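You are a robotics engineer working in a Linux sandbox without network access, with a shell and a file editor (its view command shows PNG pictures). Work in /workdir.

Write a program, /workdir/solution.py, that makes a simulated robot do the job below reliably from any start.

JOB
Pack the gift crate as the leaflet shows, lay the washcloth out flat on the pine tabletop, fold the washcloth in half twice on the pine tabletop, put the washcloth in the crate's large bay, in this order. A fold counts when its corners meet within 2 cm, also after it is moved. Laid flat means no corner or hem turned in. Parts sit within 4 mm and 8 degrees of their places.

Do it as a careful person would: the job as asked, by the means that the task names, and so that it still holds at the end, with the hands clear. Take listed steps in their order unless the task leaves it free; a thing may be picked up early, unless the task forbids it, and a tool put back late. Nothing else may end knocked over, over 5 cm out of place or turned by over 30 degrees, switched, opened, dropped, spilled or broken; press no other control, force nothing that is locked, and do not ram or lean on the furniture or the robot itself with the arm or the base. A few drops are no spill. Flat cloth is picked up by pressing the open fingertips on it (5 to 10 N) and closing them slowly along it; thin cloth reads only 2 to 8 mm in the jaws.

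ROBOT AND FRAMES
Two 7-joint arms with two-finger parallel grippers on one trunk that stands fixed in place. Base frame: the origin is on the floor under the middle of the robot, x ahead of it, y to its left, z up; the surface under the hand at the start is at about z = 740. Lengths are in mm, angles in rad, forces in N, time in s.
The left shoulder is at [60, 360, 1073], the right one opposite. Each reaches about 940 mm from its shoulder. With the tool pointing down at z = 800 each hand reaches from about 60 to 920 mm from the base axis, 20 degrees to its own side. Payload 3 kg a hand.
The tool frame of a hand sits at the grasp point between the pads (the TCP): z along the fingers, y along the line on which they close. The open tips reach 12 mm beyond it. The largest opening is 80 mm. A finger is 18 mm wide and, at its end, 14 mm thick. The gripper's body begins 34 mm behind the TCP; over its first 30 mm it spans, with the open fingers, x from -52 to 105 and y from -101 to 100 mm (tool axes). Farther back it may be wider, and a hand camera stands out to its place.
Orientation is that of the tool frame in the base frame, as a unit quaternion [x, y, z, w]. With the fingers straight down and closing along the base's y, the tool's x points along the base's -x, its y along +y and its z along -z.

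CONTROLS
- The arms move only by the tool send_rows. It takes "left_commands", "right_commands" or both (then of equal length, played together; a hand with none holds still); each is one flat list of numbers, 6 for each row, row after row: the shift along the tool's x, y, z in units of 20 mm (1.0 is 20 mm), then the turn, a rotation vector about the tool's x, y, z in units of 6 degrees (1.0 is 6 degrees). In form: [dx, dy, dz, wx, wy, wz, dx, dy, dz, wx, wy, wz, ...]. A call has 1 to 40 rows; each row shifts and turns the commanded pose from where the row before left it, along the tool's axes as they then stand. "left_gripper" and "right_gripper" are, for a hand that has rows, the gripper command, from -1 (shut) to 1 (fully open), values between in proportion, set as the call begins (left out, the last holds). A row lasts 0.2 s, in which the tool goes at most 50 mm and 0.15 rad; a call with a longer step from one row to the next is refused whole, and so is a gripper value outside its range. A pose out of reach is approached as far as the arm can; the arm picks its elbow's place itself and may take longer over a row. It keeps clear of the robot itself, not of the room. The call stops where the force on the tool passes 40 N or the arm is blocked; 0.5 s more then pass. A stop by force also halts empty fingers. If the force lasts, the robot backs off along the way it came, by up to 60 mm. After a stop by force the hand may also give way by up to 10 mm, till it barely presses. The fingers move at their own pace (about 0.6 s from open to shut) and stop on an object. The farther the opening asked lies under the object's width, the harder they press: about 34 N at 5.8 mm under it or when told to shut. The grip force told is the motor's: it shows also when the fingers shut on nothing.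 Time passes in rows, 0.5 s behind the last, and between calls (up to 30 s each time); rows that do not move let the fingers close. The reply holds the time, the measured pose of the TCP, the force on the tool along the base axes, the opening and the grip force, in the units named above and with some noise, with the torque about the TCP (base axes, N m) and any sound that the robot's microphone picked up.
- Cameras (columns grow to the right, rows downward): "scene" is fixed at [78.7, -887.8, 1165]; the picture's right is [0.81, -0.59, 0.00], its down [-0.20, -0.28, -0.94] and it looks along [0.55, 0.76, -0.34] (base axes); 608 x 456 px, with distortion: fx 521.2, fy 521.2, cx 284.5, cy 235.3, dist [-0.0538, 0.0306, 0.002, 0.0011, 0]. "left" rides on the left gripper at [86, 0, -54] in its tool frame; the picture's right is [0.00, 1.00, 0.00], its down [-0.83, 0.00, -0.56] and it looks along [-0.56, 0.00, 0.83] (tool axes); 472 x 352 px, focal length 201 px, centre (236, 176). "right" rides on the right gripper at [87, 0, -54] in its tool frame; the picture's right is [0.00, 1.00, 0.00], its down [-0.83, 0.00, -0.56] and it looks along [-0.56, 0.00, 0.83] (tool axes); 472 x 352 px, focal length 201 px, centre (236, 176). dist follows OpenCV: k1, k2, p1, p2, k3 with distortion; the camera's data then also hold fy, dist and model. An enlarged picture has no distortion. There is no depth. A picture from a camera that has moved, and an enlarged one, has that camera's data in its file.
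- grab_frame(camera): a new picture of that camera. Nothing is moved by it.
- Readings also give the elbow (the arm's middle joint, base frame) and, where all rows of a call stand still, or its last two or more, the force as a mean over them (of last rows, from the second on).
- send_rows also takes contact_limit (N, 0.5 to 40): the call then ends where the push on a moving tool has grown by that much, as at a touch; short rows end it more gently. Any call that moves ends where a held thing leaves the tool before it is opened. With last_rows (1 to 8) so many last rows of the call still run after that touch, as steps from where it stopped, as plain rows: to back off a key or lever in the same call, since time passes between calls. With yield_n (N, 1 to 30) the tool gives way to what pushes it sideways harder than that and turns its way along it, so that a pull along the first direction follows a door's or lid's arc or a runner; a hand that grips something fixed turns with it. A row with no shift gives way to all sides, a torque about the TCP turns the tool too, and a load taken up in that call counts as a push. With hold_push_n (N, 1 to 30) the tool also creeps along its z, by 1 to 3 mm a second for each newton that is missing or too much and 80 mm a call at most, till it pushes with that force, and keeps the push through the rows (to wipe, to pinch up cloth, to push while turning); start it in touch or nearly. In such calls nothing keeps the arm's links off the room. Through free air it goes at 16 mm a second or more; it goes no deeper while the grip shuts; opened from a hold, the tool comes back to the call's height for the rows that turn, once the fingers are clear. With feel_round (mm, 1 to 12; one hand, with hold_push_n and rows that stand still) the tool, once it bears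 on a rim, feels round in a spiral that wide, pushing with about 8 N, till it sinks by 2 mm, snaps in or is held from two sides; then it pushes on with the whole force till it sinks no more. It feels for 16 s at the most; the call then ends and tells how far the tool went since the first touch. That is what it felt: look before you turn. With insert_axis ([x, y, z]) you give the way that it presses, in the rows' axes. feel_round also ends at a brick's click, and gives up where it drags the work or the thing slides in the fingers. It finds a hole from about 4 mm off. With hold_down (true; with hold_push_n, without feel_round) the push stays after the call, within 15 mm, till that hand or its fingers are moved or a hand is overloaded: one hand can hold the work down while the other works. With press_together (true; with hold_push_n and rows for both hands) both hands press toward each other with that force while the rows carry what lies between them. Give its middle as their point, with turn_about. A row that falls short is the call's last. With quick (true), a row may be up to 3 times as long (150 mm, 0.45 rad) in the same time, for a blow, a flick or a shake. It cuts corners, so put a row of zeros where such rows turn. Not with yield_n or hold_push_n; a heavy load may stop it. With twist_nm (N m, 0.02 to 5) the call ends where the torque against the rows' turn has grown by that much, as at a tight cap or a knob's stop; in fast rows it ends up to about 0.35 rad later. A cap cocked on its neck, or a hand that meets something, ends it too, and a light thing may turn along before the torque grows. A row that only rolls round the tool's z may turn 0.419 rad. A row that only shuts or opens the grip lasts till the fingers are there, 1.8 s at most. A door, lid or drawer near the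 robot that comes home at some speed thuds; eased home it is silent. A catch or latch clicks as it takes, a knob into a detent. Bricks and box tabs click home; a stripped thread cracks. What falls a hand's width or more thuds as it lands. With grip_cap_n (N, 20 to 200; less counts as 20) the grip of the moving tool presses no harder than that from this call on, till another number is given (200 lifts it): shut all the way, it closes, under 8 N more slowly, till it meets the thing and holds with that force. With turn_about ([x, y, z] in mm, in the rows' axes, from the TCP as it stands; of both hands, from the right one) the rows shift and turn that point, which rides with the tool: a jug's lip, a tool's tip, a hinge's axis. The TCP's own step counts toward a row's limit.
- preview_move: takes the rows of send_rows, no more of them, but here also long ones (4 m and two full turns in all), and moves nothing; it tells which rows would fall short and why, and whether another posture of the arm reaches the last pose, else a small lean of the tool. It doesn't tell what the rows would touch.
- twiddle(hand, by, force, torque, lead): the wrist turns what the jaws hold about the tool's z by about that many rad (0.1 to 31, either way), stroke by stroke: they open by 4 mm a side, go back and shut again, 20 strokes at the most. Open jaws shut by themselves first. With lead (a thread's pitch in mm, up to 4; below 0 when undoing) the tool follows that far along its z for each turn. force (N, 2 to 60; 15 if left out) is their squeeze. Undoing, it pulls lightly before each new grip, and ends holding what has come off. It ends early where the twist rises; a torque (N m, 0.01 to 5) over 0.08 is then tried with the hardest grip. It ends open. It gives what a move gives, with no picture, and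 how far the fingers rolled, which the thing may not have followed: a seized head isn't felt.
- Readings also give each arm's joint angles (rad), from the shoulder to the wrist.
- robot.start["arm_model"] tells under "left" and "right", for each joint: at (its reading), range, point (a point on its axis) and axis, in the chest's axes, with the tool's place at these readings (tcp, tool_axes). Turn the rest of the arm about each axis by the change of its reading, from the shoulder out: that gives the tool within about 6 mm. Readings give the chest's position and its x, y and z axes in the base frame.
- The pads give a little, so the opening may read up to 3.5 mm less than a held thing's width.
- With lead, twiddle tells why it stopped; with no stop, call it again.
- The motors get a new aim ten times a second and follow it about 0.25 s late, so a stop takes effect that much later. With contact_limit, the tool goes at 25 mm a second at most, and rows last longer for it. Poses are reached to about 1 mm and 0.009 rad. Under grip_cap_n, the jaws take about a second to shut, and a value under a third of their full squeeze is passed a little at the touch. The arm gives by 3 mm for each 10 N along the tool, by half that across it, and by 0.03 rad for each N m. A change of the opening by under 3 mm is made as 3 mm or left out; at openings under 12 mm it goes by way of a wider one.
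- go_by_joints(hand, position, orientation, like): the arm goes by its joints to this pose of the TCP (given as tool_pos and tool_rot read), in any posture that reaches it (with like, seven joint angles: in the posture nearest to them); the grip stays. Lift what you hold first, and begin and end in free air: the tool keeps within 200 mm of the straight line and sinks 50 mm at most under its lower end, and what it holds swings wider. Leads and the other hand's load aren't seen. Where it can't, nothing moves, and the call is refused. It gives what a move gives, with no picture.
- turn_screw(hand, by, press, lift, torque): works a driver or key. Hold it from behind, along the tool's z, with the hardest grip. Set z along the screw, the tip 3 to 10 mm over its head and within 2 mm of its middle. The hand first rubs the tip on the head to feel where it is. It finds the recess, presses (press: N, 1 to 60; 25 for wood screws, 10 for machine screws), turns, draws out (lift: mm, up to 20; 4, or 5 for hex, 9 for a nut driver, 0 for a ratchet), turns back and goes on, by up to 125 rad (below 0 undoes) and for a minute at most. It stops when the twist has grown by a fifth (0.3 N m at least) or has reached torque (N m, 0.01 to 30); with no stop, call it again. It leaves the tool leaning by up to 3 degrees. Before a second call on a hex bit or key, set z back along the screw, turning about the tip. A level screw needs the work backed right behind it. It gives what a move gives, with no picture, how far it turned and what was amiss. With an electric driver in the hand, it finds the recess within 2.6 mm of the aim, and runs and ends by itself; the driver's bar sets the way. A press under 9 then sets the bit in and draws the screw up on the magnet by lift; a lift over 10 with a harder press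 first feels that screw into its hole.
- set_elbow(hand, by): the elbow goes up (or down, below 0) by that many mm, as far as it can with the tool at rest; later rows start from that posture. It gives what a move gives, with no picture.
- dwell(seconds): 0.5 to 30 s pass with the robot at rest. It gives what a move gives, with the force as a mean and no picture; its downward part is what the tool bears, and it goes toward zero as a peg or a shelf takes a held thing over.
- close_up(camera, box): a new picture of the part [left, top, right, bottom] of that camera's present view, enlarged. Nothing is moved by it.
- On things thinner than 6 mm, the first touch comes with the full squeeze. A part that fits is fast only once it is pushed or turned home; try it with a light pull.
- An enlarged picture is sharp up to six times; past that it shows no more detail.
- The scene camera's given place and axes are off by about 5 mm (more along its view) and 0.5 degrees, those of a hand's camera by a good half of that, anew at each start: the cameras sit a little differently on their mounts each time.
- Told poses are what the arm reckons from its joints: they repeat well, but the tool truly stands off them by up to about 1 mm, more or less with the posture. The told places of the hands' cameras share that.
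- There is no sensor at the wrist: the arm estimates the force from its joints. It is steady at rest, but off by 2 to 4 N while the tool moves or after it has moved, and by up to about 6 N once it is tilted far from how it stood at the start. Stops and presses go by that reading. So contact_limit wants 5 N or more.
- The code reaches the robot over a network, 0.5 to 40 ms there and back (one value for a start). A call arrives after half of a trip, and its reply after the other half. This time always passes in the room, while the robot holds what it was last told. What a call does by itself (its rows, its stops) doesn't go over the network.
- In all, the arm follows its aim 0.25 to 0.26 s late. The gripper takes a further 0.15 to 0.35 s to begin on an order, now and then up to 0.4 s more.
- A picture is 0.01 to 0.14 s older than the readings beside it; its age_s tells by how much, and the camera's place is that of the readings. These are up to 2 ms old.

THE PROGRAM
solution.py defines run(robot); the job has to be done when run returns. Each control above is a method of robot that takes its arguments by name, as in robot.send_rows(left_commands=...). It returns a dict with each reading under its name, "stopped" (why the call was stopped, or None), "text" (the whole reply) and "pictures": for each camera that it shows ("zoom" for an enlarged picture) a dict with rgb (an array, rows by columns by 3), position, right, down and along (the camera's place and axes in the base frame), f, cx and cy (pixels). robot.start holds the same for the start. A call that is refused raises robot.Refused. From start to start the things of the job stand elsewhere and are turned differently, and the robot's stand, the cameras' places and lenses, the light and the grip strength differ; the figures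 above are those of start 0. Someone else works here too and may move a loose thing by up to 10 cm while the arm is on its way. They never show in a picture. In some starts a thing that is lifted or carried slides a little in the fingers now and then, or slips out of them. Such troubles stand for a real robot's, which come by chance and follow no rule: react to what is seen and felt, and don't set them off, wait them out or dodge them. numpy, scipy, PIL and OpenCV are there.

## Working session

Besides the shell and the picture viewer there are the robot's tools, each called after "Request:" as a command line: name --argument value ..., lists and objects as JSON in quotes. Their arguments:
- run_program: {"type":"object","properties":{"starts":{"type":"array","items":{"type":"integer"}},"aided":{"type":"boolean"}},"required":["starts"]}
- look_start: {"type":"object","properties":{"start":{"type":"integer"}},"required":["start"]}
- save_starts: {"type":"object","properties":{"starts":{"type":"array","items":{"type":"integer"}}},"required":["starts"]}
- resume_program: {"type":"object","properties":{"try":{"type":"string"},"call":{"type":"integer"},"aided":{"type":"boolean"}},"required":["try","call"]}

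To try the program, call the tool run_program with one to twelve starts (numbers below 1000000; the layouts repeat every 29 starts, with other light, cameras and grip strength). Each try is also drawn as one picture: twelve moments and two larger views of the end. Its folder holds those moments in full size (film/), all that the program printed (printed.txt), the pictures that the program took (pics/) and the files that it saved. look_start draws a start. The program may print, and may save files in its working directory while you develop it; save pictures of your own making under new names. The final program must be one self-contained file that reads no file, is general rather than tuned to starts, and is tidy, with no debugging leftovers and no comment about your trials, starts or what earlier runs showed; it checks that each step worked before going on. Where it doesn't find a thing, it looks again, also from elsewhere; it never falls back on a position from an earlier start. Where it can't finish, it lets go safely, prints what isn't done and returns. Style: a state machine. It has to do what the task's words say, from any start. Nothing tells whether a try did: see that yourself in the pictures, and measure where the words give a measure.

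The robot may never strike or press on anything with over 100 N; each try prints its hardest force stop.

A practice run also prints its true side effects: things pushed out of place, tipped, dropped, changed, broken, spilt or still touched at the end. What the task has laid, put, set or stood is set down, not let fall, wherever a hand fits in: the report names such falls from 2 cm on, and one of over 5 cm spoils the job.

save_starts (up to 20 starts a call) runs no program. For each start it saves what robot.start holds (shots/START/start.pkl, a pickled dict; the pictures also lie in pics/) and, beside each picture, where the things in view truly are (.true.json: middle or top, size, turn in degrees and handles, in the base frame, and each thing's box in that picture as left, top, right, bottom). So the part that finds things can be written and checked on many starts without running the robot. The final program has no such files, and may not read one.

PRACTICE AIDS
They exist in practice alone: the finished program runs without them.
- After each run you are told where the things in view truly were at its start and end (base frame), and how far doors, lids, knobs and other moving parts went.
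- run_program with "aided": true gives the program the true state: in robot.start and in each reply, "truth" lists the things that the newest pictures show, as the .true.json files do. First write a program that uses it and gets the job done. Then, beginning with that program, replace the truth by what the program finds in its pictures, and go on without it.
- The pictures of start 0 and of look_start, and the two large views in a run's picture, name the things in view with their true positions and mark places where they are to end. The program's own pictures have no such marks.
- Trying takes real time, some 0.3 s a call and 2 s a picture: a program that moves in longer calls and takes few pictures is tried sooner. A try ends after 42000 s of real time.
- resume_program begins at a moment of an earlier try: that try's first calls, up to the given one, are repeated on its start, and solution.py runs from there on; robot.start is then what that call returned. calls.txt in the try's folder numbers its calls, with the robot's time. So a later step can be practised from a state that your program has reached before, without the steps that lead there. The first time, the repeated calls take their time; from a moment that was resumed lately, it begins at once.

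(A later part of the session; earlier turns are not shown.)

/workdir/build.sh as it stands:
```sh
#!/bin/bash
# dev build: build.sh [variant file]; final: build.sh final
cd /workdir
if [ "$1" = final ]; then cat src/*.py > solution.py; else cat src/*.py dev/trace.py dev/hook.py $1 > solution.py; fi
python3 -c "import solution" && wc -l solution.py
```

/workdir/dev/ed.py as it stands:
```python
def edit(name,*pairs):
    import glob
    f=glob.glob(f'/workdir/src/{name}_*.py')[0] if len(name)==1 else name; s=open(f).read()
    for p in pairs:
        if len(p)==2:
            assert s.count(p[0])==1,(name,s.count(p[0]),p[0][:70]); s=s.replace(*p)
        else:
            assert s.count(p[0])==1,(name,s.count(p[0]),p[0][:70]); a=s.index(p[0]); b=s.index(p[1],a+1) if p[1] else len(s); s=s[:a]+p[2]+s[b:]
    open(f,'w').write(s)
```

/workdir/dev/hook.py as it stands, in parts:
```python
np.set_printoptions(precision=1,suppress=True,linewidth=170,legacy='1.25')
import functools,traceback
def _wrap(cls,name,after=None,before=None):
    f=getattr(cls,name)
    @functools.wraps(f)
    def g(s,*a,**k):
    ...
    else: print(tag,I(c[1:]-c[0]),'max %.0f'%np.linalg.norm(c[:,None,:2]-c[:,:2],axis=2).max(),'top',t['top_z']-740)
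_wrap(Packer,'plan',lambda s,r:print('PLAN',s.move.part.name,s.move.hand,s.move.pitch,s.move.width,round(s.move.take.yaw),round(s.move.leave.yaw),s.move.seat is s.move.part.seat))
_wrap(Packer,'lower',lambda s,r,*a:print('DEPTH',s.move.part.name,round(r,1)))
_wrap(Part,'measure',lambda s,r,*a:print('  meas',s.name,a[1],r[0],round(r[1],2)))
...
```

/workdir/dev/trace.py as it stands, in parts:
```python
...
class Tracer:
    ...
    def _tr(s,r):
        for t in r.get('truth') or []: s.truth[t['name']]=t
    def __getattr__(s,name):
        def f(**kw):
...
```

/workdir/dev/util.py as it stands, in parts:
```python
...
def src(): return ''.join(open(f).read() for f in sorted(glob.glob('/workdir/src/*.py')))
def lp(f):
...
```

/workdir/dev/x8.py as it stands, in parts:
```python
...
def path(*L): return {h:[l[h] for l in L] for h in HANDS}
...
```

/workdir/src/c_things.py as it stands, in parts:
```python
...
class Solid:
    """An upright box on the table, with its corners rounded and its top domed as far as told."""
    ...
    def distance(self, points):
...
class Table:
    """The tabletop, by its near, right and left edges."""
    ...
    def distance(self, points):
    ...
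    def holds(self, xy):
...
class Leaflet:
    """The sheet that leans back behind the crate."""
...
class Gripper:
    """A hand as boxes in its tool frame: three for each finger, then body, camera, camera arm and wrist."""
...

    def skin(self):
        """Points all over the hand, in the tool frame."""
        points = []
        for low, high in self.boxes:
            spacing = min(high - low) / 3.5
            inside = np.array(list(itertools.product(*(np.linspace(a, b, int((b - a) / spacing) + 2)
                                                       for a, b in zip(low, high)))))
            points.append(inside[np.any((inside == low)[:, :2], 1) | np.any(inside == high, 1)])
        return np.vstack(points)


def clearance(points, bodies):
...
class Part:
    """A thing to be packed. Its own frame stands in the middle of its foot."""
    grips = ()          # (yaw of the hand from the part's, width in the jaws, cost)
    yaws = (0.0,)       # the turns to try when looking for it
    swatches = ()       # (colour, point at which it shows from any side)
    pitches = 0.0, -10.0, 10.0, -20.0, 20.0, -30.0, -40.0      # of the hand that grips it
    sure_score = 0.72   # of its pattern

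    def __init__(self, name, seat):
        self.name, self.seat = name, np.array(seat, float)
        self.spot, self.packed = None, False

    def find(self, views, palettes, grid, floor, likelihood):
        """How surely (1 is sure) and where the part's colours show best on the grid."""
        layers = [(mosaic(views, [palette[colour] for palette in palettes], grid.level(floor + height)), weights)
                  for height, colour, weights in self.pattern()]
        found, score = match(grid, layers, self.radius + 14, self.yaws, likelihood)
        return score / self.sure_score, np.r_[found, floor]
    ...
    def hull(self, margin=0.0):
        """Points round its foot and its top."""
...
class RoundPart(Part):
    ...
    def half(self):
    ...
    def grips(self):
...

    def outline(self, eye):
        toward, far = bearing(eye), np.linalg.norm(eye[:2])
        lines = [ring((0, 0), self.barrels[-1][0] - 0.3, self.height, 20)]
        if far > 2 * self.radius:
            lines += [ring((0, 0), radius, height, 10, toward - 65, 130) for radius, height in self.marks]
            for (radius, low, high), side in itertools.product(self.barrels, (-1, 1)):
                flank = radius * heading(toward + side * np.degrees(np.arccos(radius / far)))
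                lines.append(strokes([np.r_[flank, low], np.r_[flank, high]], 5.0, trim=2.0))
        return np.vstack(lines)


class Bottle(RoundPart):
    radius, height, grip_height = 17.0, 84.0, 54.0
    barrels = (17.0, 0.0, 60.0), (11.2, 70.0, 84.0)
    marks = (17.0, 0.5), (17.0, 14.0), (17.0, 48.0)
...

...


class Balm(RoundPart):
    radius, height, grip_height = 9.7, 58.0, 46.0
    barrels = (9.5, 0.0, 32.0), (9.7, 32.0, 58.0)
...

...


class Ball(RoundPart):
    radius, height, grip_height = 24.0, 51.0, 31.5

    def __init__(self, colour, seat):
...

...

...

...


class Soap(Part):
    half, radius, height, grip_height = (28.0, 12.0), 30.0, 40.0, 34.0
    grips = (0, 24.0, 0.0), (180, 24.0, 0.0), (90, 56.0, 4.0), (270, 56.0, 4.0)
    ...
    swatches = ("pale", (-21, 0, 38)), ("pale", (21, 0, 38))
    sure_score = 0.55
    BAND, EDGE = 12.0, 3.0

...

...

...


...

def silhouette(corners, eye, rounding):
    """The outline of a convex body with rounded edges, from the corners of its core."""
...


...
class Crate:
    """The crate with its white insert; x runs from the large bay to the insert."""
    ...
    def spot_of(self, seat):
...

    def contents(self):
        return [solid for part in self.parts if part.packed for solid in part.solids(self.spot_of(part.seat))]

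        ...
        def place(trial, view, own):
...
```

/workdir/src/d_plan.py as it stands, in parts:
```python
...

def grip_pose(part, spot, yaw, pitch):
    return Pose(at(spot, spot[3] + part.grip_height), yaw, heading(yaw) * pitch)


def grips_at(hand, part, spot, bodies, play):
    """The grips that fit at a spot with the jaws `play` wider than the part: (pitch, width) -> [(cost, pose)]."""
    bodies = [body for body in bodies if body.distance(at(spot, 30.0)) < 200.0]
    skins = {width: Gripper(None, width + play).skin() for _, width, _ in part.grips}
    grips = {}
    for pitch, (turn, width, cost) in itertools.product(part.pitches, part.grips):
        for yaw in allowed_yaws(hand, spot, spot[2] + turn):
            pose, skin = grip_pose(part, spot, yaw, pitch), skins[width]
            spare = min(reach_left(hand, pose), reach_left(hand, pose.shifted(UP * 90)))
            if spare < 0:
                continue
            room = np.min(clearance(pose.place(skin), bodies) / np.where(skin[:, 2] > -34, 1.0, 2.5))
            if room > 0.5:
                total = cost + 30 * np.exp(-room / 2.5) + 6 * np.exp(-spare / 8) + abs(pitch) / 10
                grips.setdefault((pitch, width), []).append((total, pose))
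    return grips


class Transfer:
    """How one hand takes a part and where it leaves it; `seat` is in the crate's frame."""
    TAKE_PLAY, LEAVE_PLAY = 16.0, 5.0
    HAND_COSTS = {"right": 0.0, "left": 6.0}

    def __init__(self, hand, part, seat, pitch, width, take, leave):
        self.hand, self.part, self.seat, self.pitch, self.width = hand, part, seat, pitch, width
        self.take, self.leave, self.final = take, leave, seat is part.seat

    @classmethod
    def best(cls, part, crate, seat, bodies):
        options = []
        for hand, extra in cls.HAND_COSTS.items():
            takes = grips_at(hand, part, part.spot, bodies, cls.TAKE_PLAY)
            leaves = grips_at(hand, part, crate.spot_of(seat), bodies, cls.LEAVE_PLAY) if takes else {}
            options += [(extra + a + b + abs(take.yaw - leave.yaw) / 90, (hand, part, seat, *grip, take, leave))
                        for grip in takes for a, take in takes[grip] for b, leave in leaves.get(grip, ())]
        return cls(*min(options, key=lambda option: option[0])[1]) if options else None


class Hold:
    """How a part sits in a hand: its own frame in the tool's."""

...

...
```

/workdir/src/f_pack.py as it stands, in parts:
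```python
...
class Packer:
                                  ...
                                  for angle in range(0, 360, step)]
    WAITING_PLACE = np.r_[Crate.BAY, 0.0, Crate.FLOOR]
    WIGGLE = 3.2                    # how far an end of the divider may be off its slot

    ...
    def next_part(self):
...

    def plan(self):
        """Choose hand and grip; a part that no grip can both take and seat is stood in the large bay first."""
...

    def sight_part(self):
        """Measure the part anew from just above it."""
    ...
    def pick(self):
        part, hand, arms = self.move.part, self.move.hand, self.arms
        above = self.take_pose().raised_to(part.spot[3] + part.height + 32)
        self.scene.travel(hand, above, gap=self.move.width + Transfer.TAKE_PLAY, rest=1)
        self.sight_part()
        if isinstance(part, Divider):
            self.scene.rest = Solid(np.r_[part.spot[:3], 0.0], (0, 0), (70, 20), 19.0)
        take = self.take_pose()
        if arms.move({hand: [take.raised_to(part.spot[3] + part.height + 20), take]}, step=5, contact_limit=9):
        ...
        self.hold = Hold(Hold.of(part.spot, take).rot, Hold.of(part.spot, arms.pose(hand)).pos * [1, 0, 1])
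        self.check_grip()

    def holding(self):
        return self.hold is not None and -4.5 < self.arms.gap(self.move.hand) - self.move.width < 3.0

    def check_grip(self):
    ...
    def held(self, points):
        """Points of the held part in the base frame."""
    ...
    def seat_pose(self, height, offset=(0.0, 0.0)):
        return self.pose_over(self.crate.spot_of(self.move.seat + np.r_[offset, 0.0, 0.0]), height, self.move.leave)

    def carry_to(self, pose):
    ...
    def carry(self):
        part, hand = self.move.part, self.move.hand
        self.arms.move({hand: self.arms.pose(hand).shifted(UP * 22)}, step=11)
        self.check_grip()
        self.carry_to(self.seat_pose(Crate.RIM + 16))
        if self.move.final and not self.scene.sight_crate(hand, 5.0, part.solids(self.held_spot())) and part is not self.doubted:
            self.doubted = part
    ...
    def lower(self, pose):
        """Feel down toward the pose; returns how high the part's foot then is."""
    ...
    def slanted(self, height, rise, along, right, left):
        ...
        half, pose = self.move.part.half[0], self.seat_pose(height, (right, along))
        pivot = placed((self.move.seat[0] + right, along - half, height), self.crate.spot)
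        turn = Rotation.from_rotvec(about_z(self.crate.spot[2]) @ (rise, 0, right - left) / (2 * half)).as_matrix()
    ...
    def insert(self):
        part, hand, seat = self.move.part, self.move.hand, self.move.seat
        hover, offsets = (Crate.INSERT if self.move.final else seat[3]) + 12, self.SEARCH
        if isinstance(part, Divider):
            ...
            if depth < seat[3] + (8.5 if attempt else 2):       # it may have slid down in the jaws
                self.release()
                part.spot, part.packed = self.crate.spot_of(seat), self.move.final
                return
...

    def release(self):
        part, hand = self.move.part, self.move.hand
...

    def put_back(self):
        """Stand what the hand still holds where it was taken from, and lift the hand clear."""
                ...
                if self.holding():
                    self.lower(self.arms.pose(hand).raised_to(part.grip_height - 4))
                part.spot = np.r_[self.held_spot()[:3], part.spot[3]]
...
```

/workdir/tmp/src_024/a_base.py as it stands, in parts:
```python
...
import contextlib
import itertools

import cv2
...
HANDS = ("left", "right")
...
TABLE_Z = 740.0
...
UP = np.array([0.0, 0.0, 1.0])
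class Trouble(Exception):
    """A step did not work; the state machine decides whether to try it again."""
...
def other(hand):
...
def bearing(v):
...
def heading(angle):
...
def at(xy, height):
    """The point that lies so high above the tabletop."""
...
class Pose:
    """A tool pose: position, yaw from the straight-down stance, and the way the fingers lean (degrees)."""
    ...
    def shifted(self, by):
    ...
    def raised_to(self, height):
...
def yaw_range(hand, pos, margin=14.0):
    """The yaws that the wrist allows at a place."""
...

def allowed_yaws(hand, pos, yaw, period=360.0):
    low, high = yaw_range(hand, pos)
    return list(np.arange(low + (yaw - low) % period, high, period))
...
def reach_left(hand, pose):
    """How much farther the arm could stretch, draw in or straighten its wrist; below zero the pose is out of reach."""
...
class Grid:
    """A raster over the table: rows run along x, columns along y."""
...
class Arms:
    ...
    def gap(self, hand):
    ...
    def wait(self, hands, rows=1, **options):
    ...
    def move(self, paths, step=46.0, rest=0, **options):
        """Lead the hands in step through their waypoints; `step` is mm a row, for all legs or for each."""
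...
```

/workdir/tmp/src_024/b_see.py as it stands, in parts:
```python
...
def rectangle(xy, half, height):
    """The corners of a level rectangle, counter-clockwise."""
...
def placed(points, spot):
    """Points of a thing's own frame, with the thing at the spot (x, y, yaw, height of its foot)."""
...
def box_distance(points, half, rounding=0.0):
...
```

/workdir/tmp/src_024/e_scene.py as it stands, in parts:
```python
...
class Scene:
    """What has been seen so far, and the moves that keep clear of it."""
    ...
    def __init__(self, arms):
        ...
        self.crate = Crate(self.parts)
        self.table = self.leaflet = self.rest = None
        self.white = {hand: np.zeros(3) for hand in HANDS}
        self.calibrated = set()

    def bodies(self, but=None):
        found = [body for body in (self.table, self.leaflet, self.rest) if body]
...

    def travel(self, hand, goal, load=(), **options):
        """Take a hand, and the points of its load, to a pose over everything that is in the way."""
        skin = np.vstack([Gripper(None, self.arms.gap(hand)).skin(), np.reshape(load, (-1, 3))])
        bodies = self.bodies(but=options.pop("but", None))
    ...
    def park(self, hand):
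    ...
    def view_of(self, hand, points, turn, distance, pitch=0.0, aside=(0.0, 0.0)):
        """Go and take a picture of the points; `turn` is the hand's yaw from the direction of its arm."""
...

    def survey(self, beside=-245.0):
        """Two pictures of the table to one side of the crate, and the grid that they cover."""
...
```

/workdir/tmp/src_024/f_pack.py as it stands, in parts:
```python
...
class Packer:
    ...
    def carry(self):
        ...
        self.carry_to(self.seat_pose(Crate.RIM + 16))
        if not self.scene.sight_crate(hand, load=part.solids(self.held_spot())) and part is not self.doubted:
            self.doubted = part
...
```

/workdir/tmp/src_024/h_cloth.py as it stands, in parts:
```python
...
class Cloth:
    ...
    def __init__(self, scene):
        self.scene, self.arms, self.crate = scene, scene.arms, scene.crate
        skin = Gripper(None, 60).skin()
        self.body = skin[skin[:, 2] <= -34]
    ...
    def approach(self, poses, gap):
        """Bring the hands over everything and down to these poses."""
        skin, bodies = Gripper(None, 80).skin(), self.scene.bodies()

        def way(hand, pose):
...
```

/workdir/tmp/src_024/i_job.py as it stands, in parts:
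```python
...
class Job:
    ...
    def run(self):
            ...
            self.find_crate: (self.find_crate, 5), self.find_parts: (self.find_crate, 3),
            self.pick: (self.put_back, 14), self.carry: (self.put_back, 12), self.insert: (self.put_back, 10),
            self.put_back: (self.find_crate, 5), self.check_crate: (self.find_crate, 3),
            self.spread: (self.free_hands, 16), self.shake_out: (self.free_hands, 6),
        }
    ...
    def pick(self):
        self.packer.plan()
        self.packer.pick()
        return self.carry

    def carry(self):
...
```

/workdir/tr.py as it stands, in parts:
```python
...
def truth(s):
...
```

View /workdir/tmp/a.png

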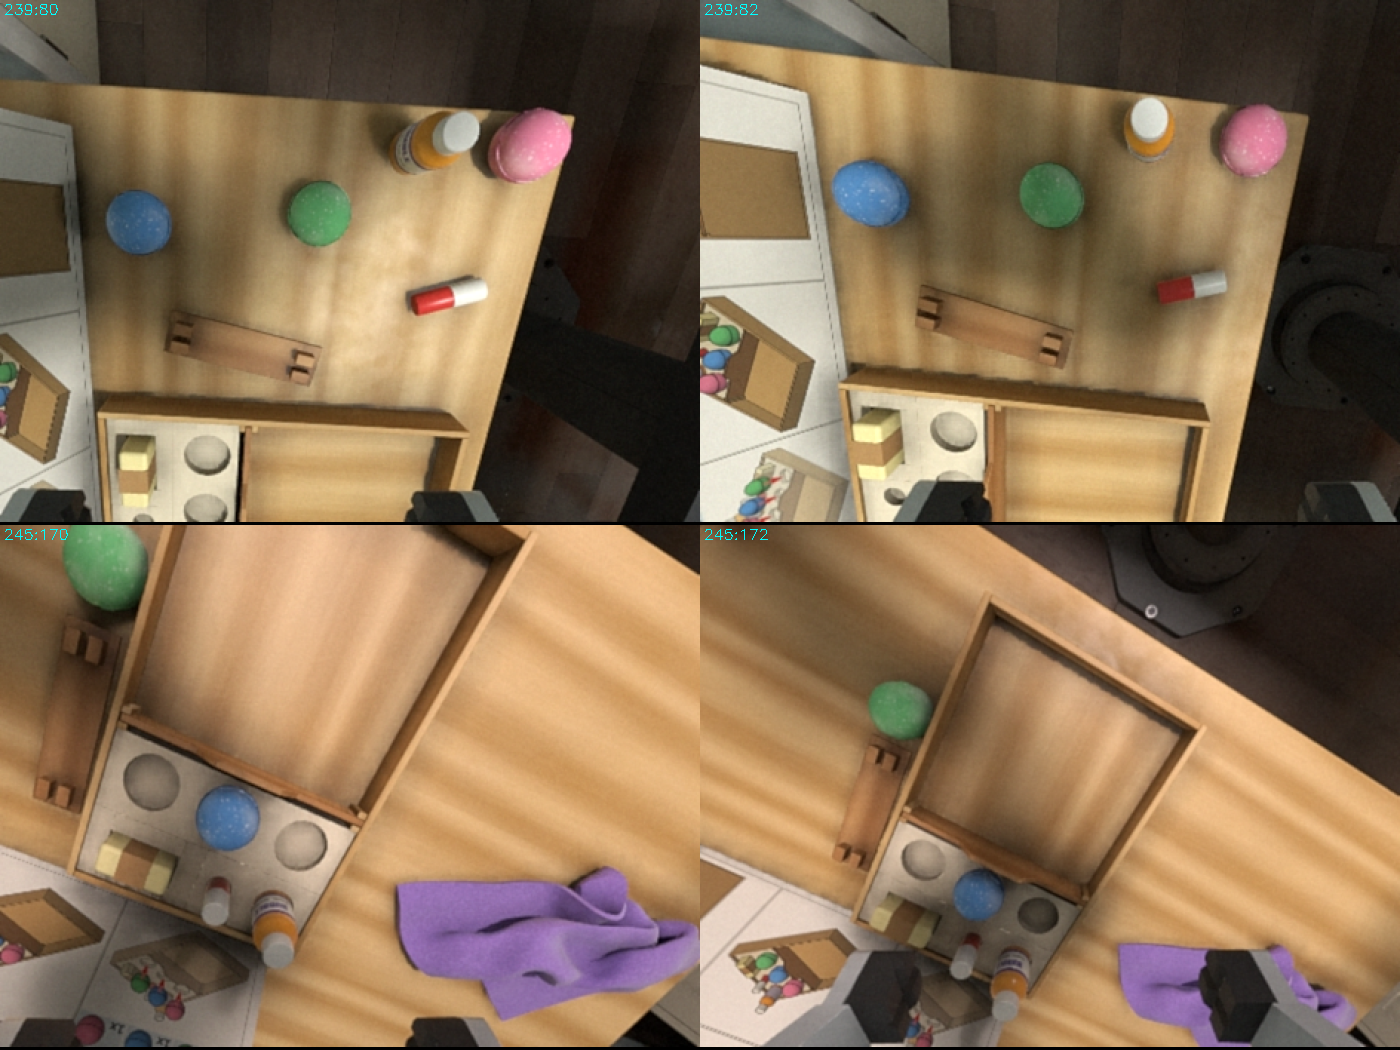

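```bash
cd /workdir
grep -n "close_up\|t11[0-9]" runs/020_start112/printed.txt | sed -n '/#2[0-9][0-9]/p' | awk '{print $2,$7,$8,$9,$10}' | tr '\n' ';' | cut -c1-1500; python3 - <<'E'
import sys; sys.path.insert(0,'dev')
from util import *
p=lp('runs/026_start245/c170.pkl')
for t in p['truth']:
    if 'ball' in t['name']: print(t)
p=lp('runs/026_start239/c080.pkl')
for t in p['truth']:
    if 'balm' in t['name'] or 'rest' in t['name']: print(t)
E
```

```text
#204 [148, 120, 321, 285]};#215 [103, 0, 371, 196]};#216 [103, 0, 371, 196]};#218 [118, 0, 459, 224]};#220 [11, 0, 366, 220]};#223 [143, 56, 347, 243]};#228 [66, 55, 378, 262]};#267 [107, 0, 374, 193]};#268 [107, 0, 374, 193]};#270 [115, 0, 459, 223]};#272 [13, 0, 367, 221]};#275 [134, 55, 344, 246]};#286 [105, 0, 373, 195]};#287 [105, 0, 373, 195]};#289 [116, 0, 458, 223]};#291 [14, 0, 367, 220]};#294 [135, 53, 344, 244]};#299 [66, 62, 379, 266]};
{'name': 'gift ball', 'centre': [523.0, -393.0, 765.0], 'size': [48.0, 46.0, 51.0], 'yaw': -84.0, 'tilt': 0, 'foot_top_z': [740.0, 791.0]}
{'name': 'gift ball', 'centre': [723.0, -81.0, 789.0], 'size': [48.0, 46.0, 51.0], 'yaw': 122.0, 'tilt': 0, 'foot_top_z': [764.0, 815.0]}
{'name': 'gift ball', 'centre': [608.0, -214.0, 763.0], 'size': [48.0, 46.0, 51.0], 'yaw': -151.0, 'tilt': 71, 'foot_top_z': [724.0, 802.0]}
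{'name': 'lip balm', 'centre': [472.0, -196.0, 750.0], 'size': [20.0, 20.0, 58.0], 'yaw': 108.0, 'tilt': 90, 'foot_top_z': [737.0, 762.0]}
{'name': 'divider rest', 'centre': [646.0, -137.0, 749.0], 'size': [40.0, 140.0, 19.0], 'yaw': -101.0, 'tilt': 0, 'foot_top_z': [740.0, 759.0]}
```

```bash
cd /workdir && python3 dev/pv.py 3 472 020.112:204,223,228,275,294,299
```

```text
(no output)
```

View /workdir/tmp/a.png

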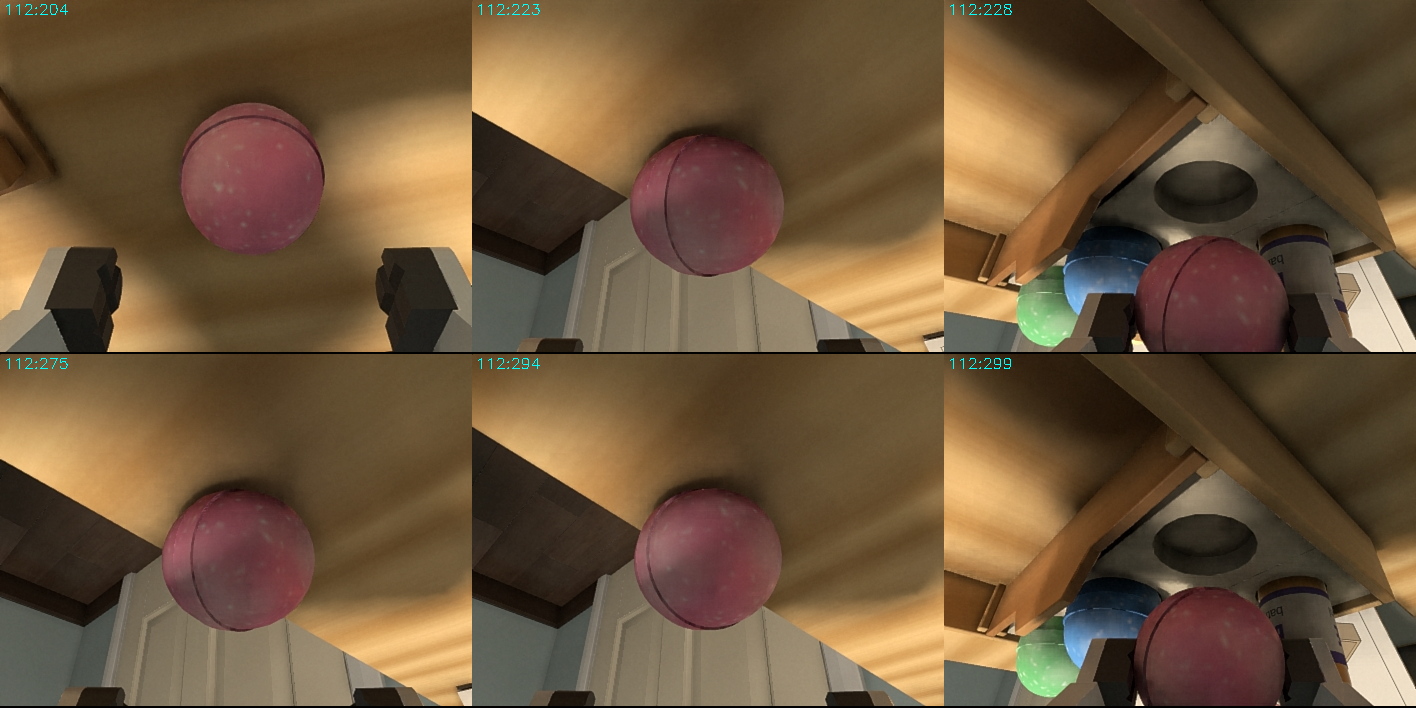

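```bash
cd /workdir && cp -r src tmp/src_026
cat > /tmp/e.py <<'E'
import sys; sys.path.insert(0,'dev')
from ed import edit
edit('a',("def allowed_yaws(hand, pos, yaw, period=360.0):\n    low, high = yaw_range(hand, pos)","def allowed_yaws(hand, pos, yaw, period=360.0, margin=14.0):\n    low, high = yaw_range(hand, pos, margin)"))
edit('c',
("    sure_score = 0.72   # of its pattern\n","    sure_score = 0.72   # of its pattern\n    grip_along = 0.0    # how far along its x it is gripped\n    steady = 6.0        # the tilt from which it still settles on its foot\n"),
("    radius, height, grip_height = 24.0, 51.0, 31.5\n","    radius, height, grip_height, steady = 24.0, 51.0, 31.5, 16.0\n"),
("    sure_score = 0.55\n","    sure_score, steady = 0.55, 11.0\n"),
("def silhouette(corners",'''class Toppled(Part):
    """A part that has fallen over. Its frame stands under its middle, with x toward the part's top."""
    yaws = tuple(range(0, 360, 10))
    pitches = tuple(range(-60, 35, 5))
    LOWEST_GRIP = 16.5

    def __init__(self, part, tilt=90.0):
        super().__init__(part.name, part.seat)
        self.part, self.tilt = part, tilt
        self.half, self.height = (part.height / 2, part.half[0]), 2 * part.half[1]
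        self.radius, self.grips = np.hypot(*self.half), [(turn, 2 * part.half[0], 0.0) for turn in (0, 180)]
        self.grip_along, self.grip_height = part.grip_height - part.height / 2, max(self.height / 2, self.LOWEST_GRIP)

    def solids(self, spot):
        return [Solid(spot, (0, 0), self.half, self.height)]


def silhouette(corners'''),
)
edit('d',
("def grip_pose(","class Hold:",'''def grip_pose(part, spot, yaw, pitch):
    return Pose(placed((part.grip_along, 0, part.grip_height), spot), yaw, heading(yaw) * pitch)


def grips_at(hand, part, spot, bodies, play, pitches=None, grips=None):
    """The grips that fit at a spot with the jaws `play` wider than the part: (pitch, width) -> [(cost, pose)]."""
    bodies = [body for body in bodies if body.distance(at(spot, 30.0)) < 240.0]
    found = {}
    for pitch, (turn, width, cost) in itertools.product(pitches or part.pitches, grips or part.grips):
        for yaw in allowed_yaws(hand, spot, spot[2] + turn, margin=max(14.0, abs(pitch) - 30)):
            pose, skin = grip_pose(part, spot, yaw, pitch), Gripper.skin(width + play)
            spare = min(reach_left(hand, pose), reach_left(hand, pose.shifted(UP * 90)))
            if spare < 0:
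                continue
            room = np.min(clearance(pose.place(skin), bodies) / np.where(skin[:, 2] > -34, 1.0, 2.5))
            if room > 0.5:
                total = cost + 30 * np.exp(-room / 2.5) + 6 * np.exp(-spare / 8) + abs(pitch) / 10
                found.setdefault((pitch, width), []).append((total, pose))
    return found


class Transfer:
    """How one hand takes a part and how it leaves it; the last transfer of a part brings it to its seat."""
    TAKE_PLAY, LEAVE_PLAY = 16.0, 5.0
    HAND_COSTS = {"right": 0.0, "left": 6.0}

    def __init__(self, hand, part, grip, take, leave, final=False):
        self.hand, self.part, self.final, (self.pitch, self.width) = hand, part, final, grip
        self.take, self.leave = take[1], leave[1]
        self.cost = self.HAND_COSTS[hand] + take[0] + leave[0] + abs(self.take.yaw - self.leave.yaw) / 90

    @classmethod
    def level(cls, part, spots, bodies, final=False):
        """The ways of bringing a part to one of the spots as it stands or lies."""
        for hand in HANDS:
            takes = grips_at(hand, part, part.spot, bodies, cls.TAKE_PLAY)
            for spot in spots if takes else ():
                leaves = grips_at(hand, part, spot, bodies, cls.LEAVE_PLAY, {pitch for pitch, _ in takes})
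                yield from (cls(hand, part, grip, take, leave, final)
                            for grip in takes for take in takes[grip] for leave in leaves.get(grip, ()))

    @classmethod
    def righting(cls, toppled, spots, bodies):
        """The ways of standing a toppled part on one of the spots, by a turn about the line on which the jaws close."""
        part = toppled.part
        for hand, (turn, width, _) in itertools.product(HANDS, toppled.grips[:2]):
            sense, round_about = (-1 if turn else 1), [(yaw, width, 0.0) for yaw in range(0, 360, 20)]
            takes = grips_at(hand, toppled, toppled.spot, bodies, cls.TAKE_PLAY, grips=[(turn, width, 0.0)])
            pairs = [(grip, pitch, short) for grip in takes for pitch in range(-85, 50, 5)
                     if -3 < (short := toppled.tilt - sense * (pitch - grip[0])) < part.steady]
            for spot in spots if pairs else ():
                leaves = grips_at(hand, part, spot, bodies, cls.TAKE_PLAY, {pitch for _, pitch, _ in pairs}, round_about)
                yield from (cls(hand, toppled, grip, take, (cost + 8 * abs(short) / part.steady, pose))
                            for grip, pitch, short in pairs for take in takes[grip]
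                            for cost, pose in leaves.get((pitch, width), ()))


'''))
edit('c',('''    def skin(self):
        """Points all over the hand, in the tool frame."""
        points = []
        for low, high in self.boxes:''','''    @classmethod
    @functools.cache
    def skin(cls, gap):
        """Points all over the hand, in the tool frame."""
        points = []
        for low, high in cls(None, gap).boxes:'''))
edit('a',("import itertools\n","import functools\nimport itertools\n"))
edit('e',("Gripper(None, self.arms.gap(hand)).skin()","Gripper.skin(round(self.arms.gap(hand)))"),
("    def survey(self, beside",'''    def free_spots(self, part, count=8):
        """Spots on the table to the crate's right that lie apart, and far from everything but the part."""
        table = self.table
        grid = Grid((table.near + 55, table.right + 55), (self.leaflet.foot, self.crate.spot[1] - Crate.HALF[1]), 10.0)
        room = clearance(grid.level(10.0), [body for body in self.bodies(but=part) if body is not table])
        spots = []
        while len(spots) < count and room.max() > 45:
            xy = grid.xy.reshape(-1, 2)[np.argmax(room)]
            room[np.linalg.norm(grid.xy - xy, axis=-1) < 45] = 0
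            spots.append(np.r_[xy, 0.0, 0.0])
        return spots

    def survey(self, beside'''))
edit('h',("Gripper(None, 60).skin()","Gripper.skin(60)"),("Gripper(None, 80).skin()","Gripper.skin(80)"))
E
python3 /tmp/e.py; cat dev/util.py | head -20; cat > dev/k1.py <<'E'
# offline: how often can a toppled part be righted
import sys; sys.path.insert(0,'dev')
from util import *
from tr import truth
import time
exec(src())
NAME={'divider':'crate divider','soap':'guest soap','lip balm':'lip balm','bottle':'bubble bath bottle'}
def scene(n,k):
    T=truth(n); g=lambda n:[t for t in T if t['name']==n]; c=np.array(g("crate's large bay")[0]['top'][:2])+[64.5,0]; balls=g('gift ball')
    s=Scene(None); s.crate.spot=np.r_[c,0,0]; s.table=Table(c[0]-208,c[1]-365,c[1]+495); s.leaflet=Leaflet(c[0]+180,c[1]+85)
    for i,p in enumerate(s.parts):
        t=g(NAME[p.name])[0] if p.name in NAME else balls.pop(); p.spot=np.r_[t['centre'][:2],t['yaw'],t['foot_top_z'][0]-740]; p.packed=i<k
    s.rest=Solid(np.r_[s.parts[0].spot[:3],0],(0,0),(70,20),19.)
    return s
def one(a):
    n,k=a; rng=np.random.default_rng(n*10+k); s=scene(n,k); p=s.parts[k]; t=Toppled(p,90 if k<4 else rng.choice([71,100])); B=s.bodies(but=p)
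    for _ in range(999):
        u=rng.random()**2; xy=p.spot[:2]*(1-u)+s.crate.spot_of(p.seat)[:2]*u+rng.normal(0,25,2)
        t.spot=np.r_[xy,rng.uniform(0,360),5*(box_distance(xy-s.crate.spot[:2],Crate.HALF)<0)]
        h=placed(t.hull(),t.spot); h[:,2]=750
        if clearance(h,B[1:]).min()>(0 if k<4 else -5) and s.table.holds(h).all(): break
    t0=time.process_time(); S=s.free_spots(p); best=lambda o:min(o,key=lambda m:m.cost,default=None)
    m=best(Transfer.righting(t,S,B)); r='R' if m else '-'
    if not m:
        m=best(Transfer.level(t,[q+(0,0,90,0) for q in S[:3]],B)); r='s' if m else '-'
    return r+('b' if t.spot[3] else '')+('%s%d/%d'%(m.hand[0],m.pitch,m.leave.lean@heading(m.leave.yaw)+.01) if r=='R' else ''),time.process_time()-t0
if __name__=='__main__':
    from multiprocessing import Pool
    for k in (1,2,3,4,6):
        R=Pool(8).map(one,[(n,k) for n in range(29)]); print(k,' '.join(r for r,_ in R),'cpu %.1f'%max(t for _,t in R))
E
nproc; time python3 dev/k1.py
```

```text
import sys,glob,pickle,os
sys.path[:0]=['/workdir','/workdir/dev']
import numpy as np, cv2
from mont import mont
np.set_printoptions(precision=2,suppress=True,linewidth=170)
def src(): return ''.join(open(f).read() for f in sorted(glob.glob('/workdir/src/*.py')))
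def lp(f):
    p=pickle.load(open(f,'rb')); p['rgb']=cv2.imdecode(p['rgb'],1); return p
def rundir(n):
    n,_,s=str(n).partition('.')
    return sorted(glob.glob('/workdir/runs/%03d_*'%int(n)+('t'+s if s else '')))[0]
def overlay(v,lines,size=440,pad=8,gain=True):
    px=np.vstack([v.pixels(l).reshape(-1,2) for l in lines if len(l)]); lo=np.maximum(px.min(0)-pad,-5); hi=np.minimum(px.max(0)+pad,[477,357]); k=size/max(hi-lo)
    im=cv2.warpAffine(v.rgb[...,::-1],np.array([[k,0,-lo[0]*k],[0,k,-lo[1]*k]]),tuple(np.int32((hi-lo)*k)),flags=cv2.INTER_CUBIC)
    if gain: im=np.uint8(np.clip(im*(230/max(np.percentile(im,99),1)),0,255))
    for l,c in zip(lines,((0,255,0),(255,0,255),(255,255,0),(0,0,255))):
        for a in (v.pixels(l.mean(1))-lo)*k: cv2.circle(im,tuple(np.int32(a*16)),18,c,-1,cv2.LINE_AA,4)
    return im
2
1 s - - - - - - s - s s - Rr20/-59 - - - - - - - - - Rr20/-59 - - s - - s cpu 1.0
2 s - Rr20/-69 - - - s -b s s - s - s Rbr5/-79 Rl-45/40 s - - - - - s - - - s - s cpu 0.8
3 s s - s Rr5/-79 Rr10/-79 Rr0/-84 s - Rr0/-84 - s Rr10/-79 - - s s Rbl25/-59 Rr10/-74 - s Rr25/-64 Rr10/-79 Rr-45/40 s - Rr5/-79 Rr20/-69 s cpu 1.5
4 - - Rr20/-49 Rbr5/-54 - -b s - sb -b -b Rl20/-49 Rr25/-59 - Rr0/-59 - s -b Rr-30/30 Rr30/-54 s - s Rr5/-54 s Rl20/-49 Rr-40/25 s Rr5/-54 cpu 2.7
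6 s s - s - Rl20/-49 Rr25/-59 Rr-55/30 Rr25/-59 Rr-55/30 Rr25/-59 s Rl15/-44 Rr25/-59 Rr25/-59 -b Rr25/-59 Rr20/-49 -b Rbr0/-59 Rr25/-59 Rr25/-59 Rr25/-59 Rr25/-59 Rr25/-59 Rr-45/25 - s -b cpu 3.1
real	0m43.215s
user	1m22.602s
sys	0m0.482s
```

```bash
cd /workdir && cat > /tmp/e.py <<'E'
import sys; sys.path.insert(0,'dev')
from ed import edit
edit('c',
("        self.spot, self.packed = None, False\n","        self.spot, self.packed = None, False\n        self.posture = self     # or how it lies, once it has toppled\n"),
("    LOWEST_GRIP = 16.5\n",""),
("        super().__init__(part.name, part.seat)\n        self.part, self.tilt = part, tilt\n","        self.part, self.name, self.tilt = part, part.name, tilt\n"),
("part.grip_height - part.height / 2, max(self.height / 2, self.LOWEST_GRIP)\n","part.grip_height - part.height / 2, part.lying_grip\n\n    @property\n    def spot(self):\n        return self.part.spot\n\n    @spot.setter\n    def spot(self, spot):\n        self.part.spot = spot\n"),
("radius, height, grip_height = 17.0, 84.0, 54.0","radius, height, grip_height, lying_grip = 17.0, 84.0, 54.0, 22.0"),
("radius, height, grip_height = 9.7, 58.0, 46.0","radius, height, grip_height, lying_grip = 9.7, 58.0, 46.0, 16.5"),
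("radius, height, grip_height, steady = 24.0, 51.0, 31.5, 16.0","radius, height, grip_height, lying_grip, steady = 24.0, 51.0, 31.5, 28.0, 16.0"),
("half, radius, height, grip_height = (28.0, 12.0), 30.0, 40.0, 34.0","half, radius, height, grip_height, lying_grip = (28.0, 12.0), 30.0, 40.0, 34.0, 22.0"),
("        self.grip_along, self.grip_height = part.grip_height - part.height / 2, part.lying_grip\n","        self.grip_along, self.grip_height = 0.0 if isinstance(part, Ball) else part.grip_height - self.half[0], part.lying_grip\n"),
)
edit('d',
("    def __init__(self, hand, part, grip, take, leave, final=False):\n        self.hand, self.part, self.final, (self.pitch, self.width) = hand, part, final, grip\n",
 "    def __init__(self, hand, part, goal, grip, take, leave, final=False):\n        self.hand, self.part, self.goal, self.final, (self.pitch, self.width) = hand, part, goal, final, grip\n"),
("cls(hand, part, grip, take, leave, final)","cls(hand, part, spot, grip, take, leave, final)"),
("def righting(cls, toppled, spots, bodies):","def righting(cls, toppled, start, spots, bodies):"),
("grips_at(hand, toppled, toppled.spot,","grips_at(hand, toppled, start,"),
("cls(hand, toppled, grip, take,","cls(hand, toppled, spot, grip, take,"),
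)
edit('e',
("    def bodies(self, but=None):","    def travel(",'''    def loose(self, but=None):
        return [part for part in self.parts if not part.packed and part.spot is not None and but not in (part, part.posture)]

    def fixtures(self):
        found = [body for body in (self.table, self.leaflet, *self.rest) if body]
        return found if self.crate.spot is None else found + self.crate.solids() + self.crate.contents()

    def bodies(self, but=None):
        return self.fixtures() + [solid for part in self.loose(but) for solid in part.posture.solids(part.spot)]

    def screens(self, hand, but=None):
        """What may hide an edge from a hand's camera."""
        return ([Gripper(self.arms.pose(hand), self.arms.gap(hand))] + self.crate.contents(but)
                + [solid for part in self.loose(but) for solid in part.posture.solids(part.spot)])

'''),
("        self.table = self.leaflet = self.rest = None\n","        self.table = self.leaflet = None\n        self.rest = []      # on which the divider stood\n"),
("    def free_spots(self","    def survey(self",'''    def free_spots(self, part, in_bay=False, count=8):
        """Spots in the large bay, or on the table to the crate's right, that are far from everything but the part."""
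        table, bay = self.table, placed(np.r_[Crate.BAY, 0.0], self.crate.spot)[:2]
        grid = Grid(bay - 50, bay + 51, 10.0) if in_bay else Grid(
            (table.near + 60, table.right + 60), (self.leaflet.foot, self.crate.spot[1] - Crate.HALF[1]), 10.0)
        room = clearance(grid.level(10.0), [body for body in self.bodies(but=part) if body is not table])
        spots = []
        while len(spots) < count and room.max() > 38:
            xy = grid.xy.reshape(-1, 2)[np.argmax(room)]
            room[np.linalg.norm(grid.xy - xy, axis=-1) < 45] = 0
            spots.append(np.r_[xy, self.crate.spot[2], Crate.FLOOR * in_bay])
        return spots

'''))
edit('c',("    def contents(self):\n        return [solid for part in self.parts if part.packed for solid in part.solids(self.spot_of(part.seat))]",
"    def contents(self, but=None):\n        return [solid for part in self.parts if part.packed and part is not but for solid in part.solids(self.spot_of(part.seat))]"),
("    def outline(self, eye):\n        \"\"\"From the side its near face",'''    def rest(self):
        """The plate with a pair of posts at each end that it stands on."""
        spot = np.r_[self.spot[:3], 0.0]
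        return [Solid(spot, (0, 0), (70, 20), self.REST)] + [Solid(spot, (x, 0), (8, 14), 19.0) for x in (-57, 57)]

    def outline(self, eye):
        """From the side its near face'''))
edit('f',
("    WAITING_PLACE = np.r_[Crate.BAY, 0.0, Crate.FLOOR]\n",""),
("    def plan(self):","    def sight_part(",'''    def ways(self, part):
        """Kinds of transfer that bring the part nearer to its seat, from the most direct to the most roundabout."""
        scene, posture = self.scene, part.posture
        bodies = scene.bodies(but=part)
        if posture is part:
            yield Transfer.level(part, [self.crate.spot_of(part.seat)], bodies, final=True)
            spots = [spot for spot in scene.free_spots(part, True, 1) if np.linalg.norm((spot - part.spot)[:2]) > 15]
            yield Transfer.level(part, spots or scene.free_spots(part, False, 2), bodies)
        else:
            free = scene.free_spots(part)
            yield Transfer.righting(posture, part.spot, free, bodies)
            turned = (spot + (0, 0, yaw, 0) for spot in free for yaw in (90, 270, 0, 180))
            handy = (spot for spot in turned if any(Transfer.righting(posture, spot, [spot], bodies)))
            yield Transfer.level(posture, list(itertools.islice(handy, 4)), bodies)
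        if any(grips_at(hand, posture, part.spot, scene.fixtures(), Transfer.TAKE_PLAY) for hand in HANDS):
            for neighbour in sorted(scene.loose(but=part), key=lambda thing: np.linalg.norm((thing.spot - part.spot)[:2])):
                if neighbour.spot[3] == 0:
                    yield Transfer.level(neighbour, scene.free_spots(neighbour, True)[-3:], scene.bodies(but=neighbour))

    def plan(self):
        """Choose the next transfer, if there is one."""
        choices = (min(ways, key=lambda way: way.cost, default=None) for ways in self.ways(self.next_part()))
        self.move = next(filter(None, choices), None)
        return self.move

'''),
("        part, hand, arms = self.move.part, self.move.hand, self.arms\n        above","        part, hand, arms = self.move.part, self.move.hand, self.arms\n        self.scene.park(other(hand))\n        above"),
("        if isinstance(part, Divider):\n            self.scene.rest = Solid(np.r_[part.spot[:3], 0.0], (0, 0), (70, 20), 19.0)\n","        if isinstance(part, Divider) and part.spot[3] == part.REST:\n            self.scene.rest = part.rest()\n"),
("self.crate.spot_of(self.move.seat + np.r_[offset, 0.0, 0.0])","self.crate.spot_of(self.move.part.seat + np.r_[offset, 0.0, 0.0])"),
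("placed((self.move.seat[0] + right","placed((self.move.part.seat[0] + right"),
("        self.check_grip()\n\n    def holding","        self.check_grip()\n        arms.move({hand: arms.pose(hand).shifted(UP * 22)}, step=11)\n        self.check_grip()\n\n    def holding"),
("        self.arms.move({hand: self.arms.pose(hand).shifted(UP * 22)}, step=11)\n        self.check_grip()\n        self.carry_to(self.seat","        self.carry_to(self.seat"),
("if self.move.final and not self.scene.sight_crate","if not self.scene.sight_crate"),
("        part, hand, seat = self.move.part, self.move.hand, self.move.seat\n        hover, offsets = (Crate.INSERT if self.move.final else seat[3]) + 12, self.SEARCH","        part, hand, seat = self.move.part, self.move.hand, self.move.part.seat\n        hover, offsets = Crate.INSERT + 12, self.SEARCH"),
("self.crate.spot_of(seat), self.move.final","self.crate.spot_of(seat), True"),
("                self.release()\n                part.spot, part.packed","                self.release(Transfer.LEAVE_PLAY)\n                part.spot, part.packed"),
("    def release(self):","    def put_back(",'''    def set_down(self):
        """Leave the part at a spot on its way."""
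        part, leave = self.move.part, self.move.leave
        self.carry_to(leave.shifted(UP * 22))
        self.lower(leave.shifted(UP * -8))
        self.check_grip()
        if self.arms.pose(self.move.hand).pos[2] > leave.pos[2] + 14:
            raise Trouble(f"something is under the {part.name}")
        self.release(Transfer.TAKE_PLAY)
        part.spot = self.move.goal

    def release(self, play):
        hand, top = self.move.hand, self.held(self.move.part.hull())[:, 2].max() - TABLE_Z
        self.arms.wait(hand, gap=max(self.move.width + play, 13.0))
        self.hold = None
        self.arms.move({hand: self.arms.pose(hand).raised_to(top + 32)}, step=15)

'''),
("                self.release()\n            self.move = None","                self.release(Transfer.LEAVE_PLAY)\n            self.move = None"),
("self.arms.pose(hand).raised_to(part.grip_height - 4)","self.arms.pose(hand).raised_to(part.grip_height - 4)"),
)
edit('d',("grips_at(hand, part, spot, bodies, cls.LEAVE_PLAY, {pitch for pitch, _ in takes})","grips_at(hand, part, spot, bodies, cls.LEAVE_PLAY if final else cls.TAKE_PLAY, {pitch for pitch, _ in takes})"))
edit('i',("        self.packer.plan()\n        self.packer.pick()\n        return self.carry\n",'''        if not self.packer.plan():
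            raise Trouble(f"no grip fits the {self.packer.next_part().name}")
        self.packer.pick()
        return self.carry if self.packer.move.final else self.set_down

    def set_down(self):
        self.packer.set_down()
        return self.find_parts if isinstance(self.packer.move.part, Toppled) else self.pick
'''),("self.insert: (self.put_back, 10),\n","self.insert: (self.put_back, 10),\n            self.set_down: (self.put_back, 10),\n"))
edit('dev/hook.py',("_wrap(Packer,'plan',","_wrap(Packer,'lower'","_wrap(Packer,'plan',lambda s,r:print('PLAN',*((r.part.name,type(r.part).__name__,r.hand,r.pitch,r.width,round(r.take.yaw),'->',round(r.leave.yaw),round(r.leave.lean@heading(r.leave.yaw)),r.final,r.goal) if r else ())))\n"))
E
python3 /tmp/e.py && python3 dev/dry.py 5 6 15 | tail -6; cat > dev/v4.py <<'E'
def topple(J,p,turn,rng):
    S,P=J.scene,J.packer; B=S.bodies(but=p); w=2*p.half[0]; G=[g for g in p.grips if g[1]==w]; opts=[]
    takes=grips_at('right',p,p.spot,B,16,range(-30,35,5),G)
    for spot in S.free_spots(p,False,3):
        for sg in (-1,1):
            L=grips_at('right',p,spot,B,16,{q+sg*turn for q,_ in takes},[(y,w,0) for y in range(0,360,30)])
            opts+=[Transfer('right',p,spot,g,t,l) for g in takes for t in takes[g] for l in L.get((g[0]+sg*turn,w),())]
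    if not opts: print('NOTOPPLE',p.name,turn); return
    P.move=m=min(opts,key=lambda m:m.cost+4*np.cos(np.radians(m.leave.yaw-rng))); P.pick(); P.carry_to(m.leave.shifted(UP*22)); P.lower(m.leave.shifted(UP*-1)); ax=np.diff(P.held([(0,0,0),(0,0,1)]),axis=0)[0]
    c=P.held([(0,0,p.height/2)])[0]; P.release(16); v=S.view_of('right',rectangle(c[:2],(70,70),760),90,200)
    T=[t for t in J.arms.robot.last if t['name'].endswith(p.name.split()[-1])]; t=min(T,key=lambda t:np.linalg.norm(t['centre']-c),default=None)
    print('TOPPLED',p.name,turn,'az',round(bearing(ax)),c,t and (t['centre'],t['yaw'],t['tilt']))
    if t:
        p.spot=np.r_[t['centre'][:2],bearing(ax),0]
        if t['tilt']>20: p.posture=Toppled(p)
        for tu,pi in ((0,0),(90,0),(180,0),(60,25)):
            try: S.view_of('right',placed(p.posture.hull(25),p.spot),tu,150,pi)
            except Trouble as e: print(e)
def variant(J,n):
    rng=np.random.default_rng(n)
    def pick():
        S=J.scene; S.rest=S.parts[0].rest()
        for k in (3,4,5,6,2,1):
            try: topple(J,S.parts[k],55 if k<4 else [[20,25,30,35],[40,45,55,65],[75,85,90,95]][k-4][n%4],rng.uniform(0,360))
            except Trouble as e: print('FAILED',e); J.packer.put_back()
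        print('SURVEY'); S.survey(); S.survey(0)
    J.pick=pick
E
python3 - <<'E'
import sys; sys.path.insert(0,'/workdir/dev')
from ed import edit
edit('/workdir/dev/trace.py',("        for t in r.get('truth') or []: s.truth[t['name']]=t\n","        s.last=r.get('truth') or []\n        for t in s.last: s.truth[t['name']]=t\n"))
E
./build.sh dev/v4.py
```

```text
5 [697.5  90. ] The job is done.
   t358 cpu15 l[447 204 760] l[0 0] -11
6 [698.5 -10. ] The job is done.
   t354 cpu10 
15 [797.5 140. ] The job is done.
   t395 cpu15 
2163 solution.py
```

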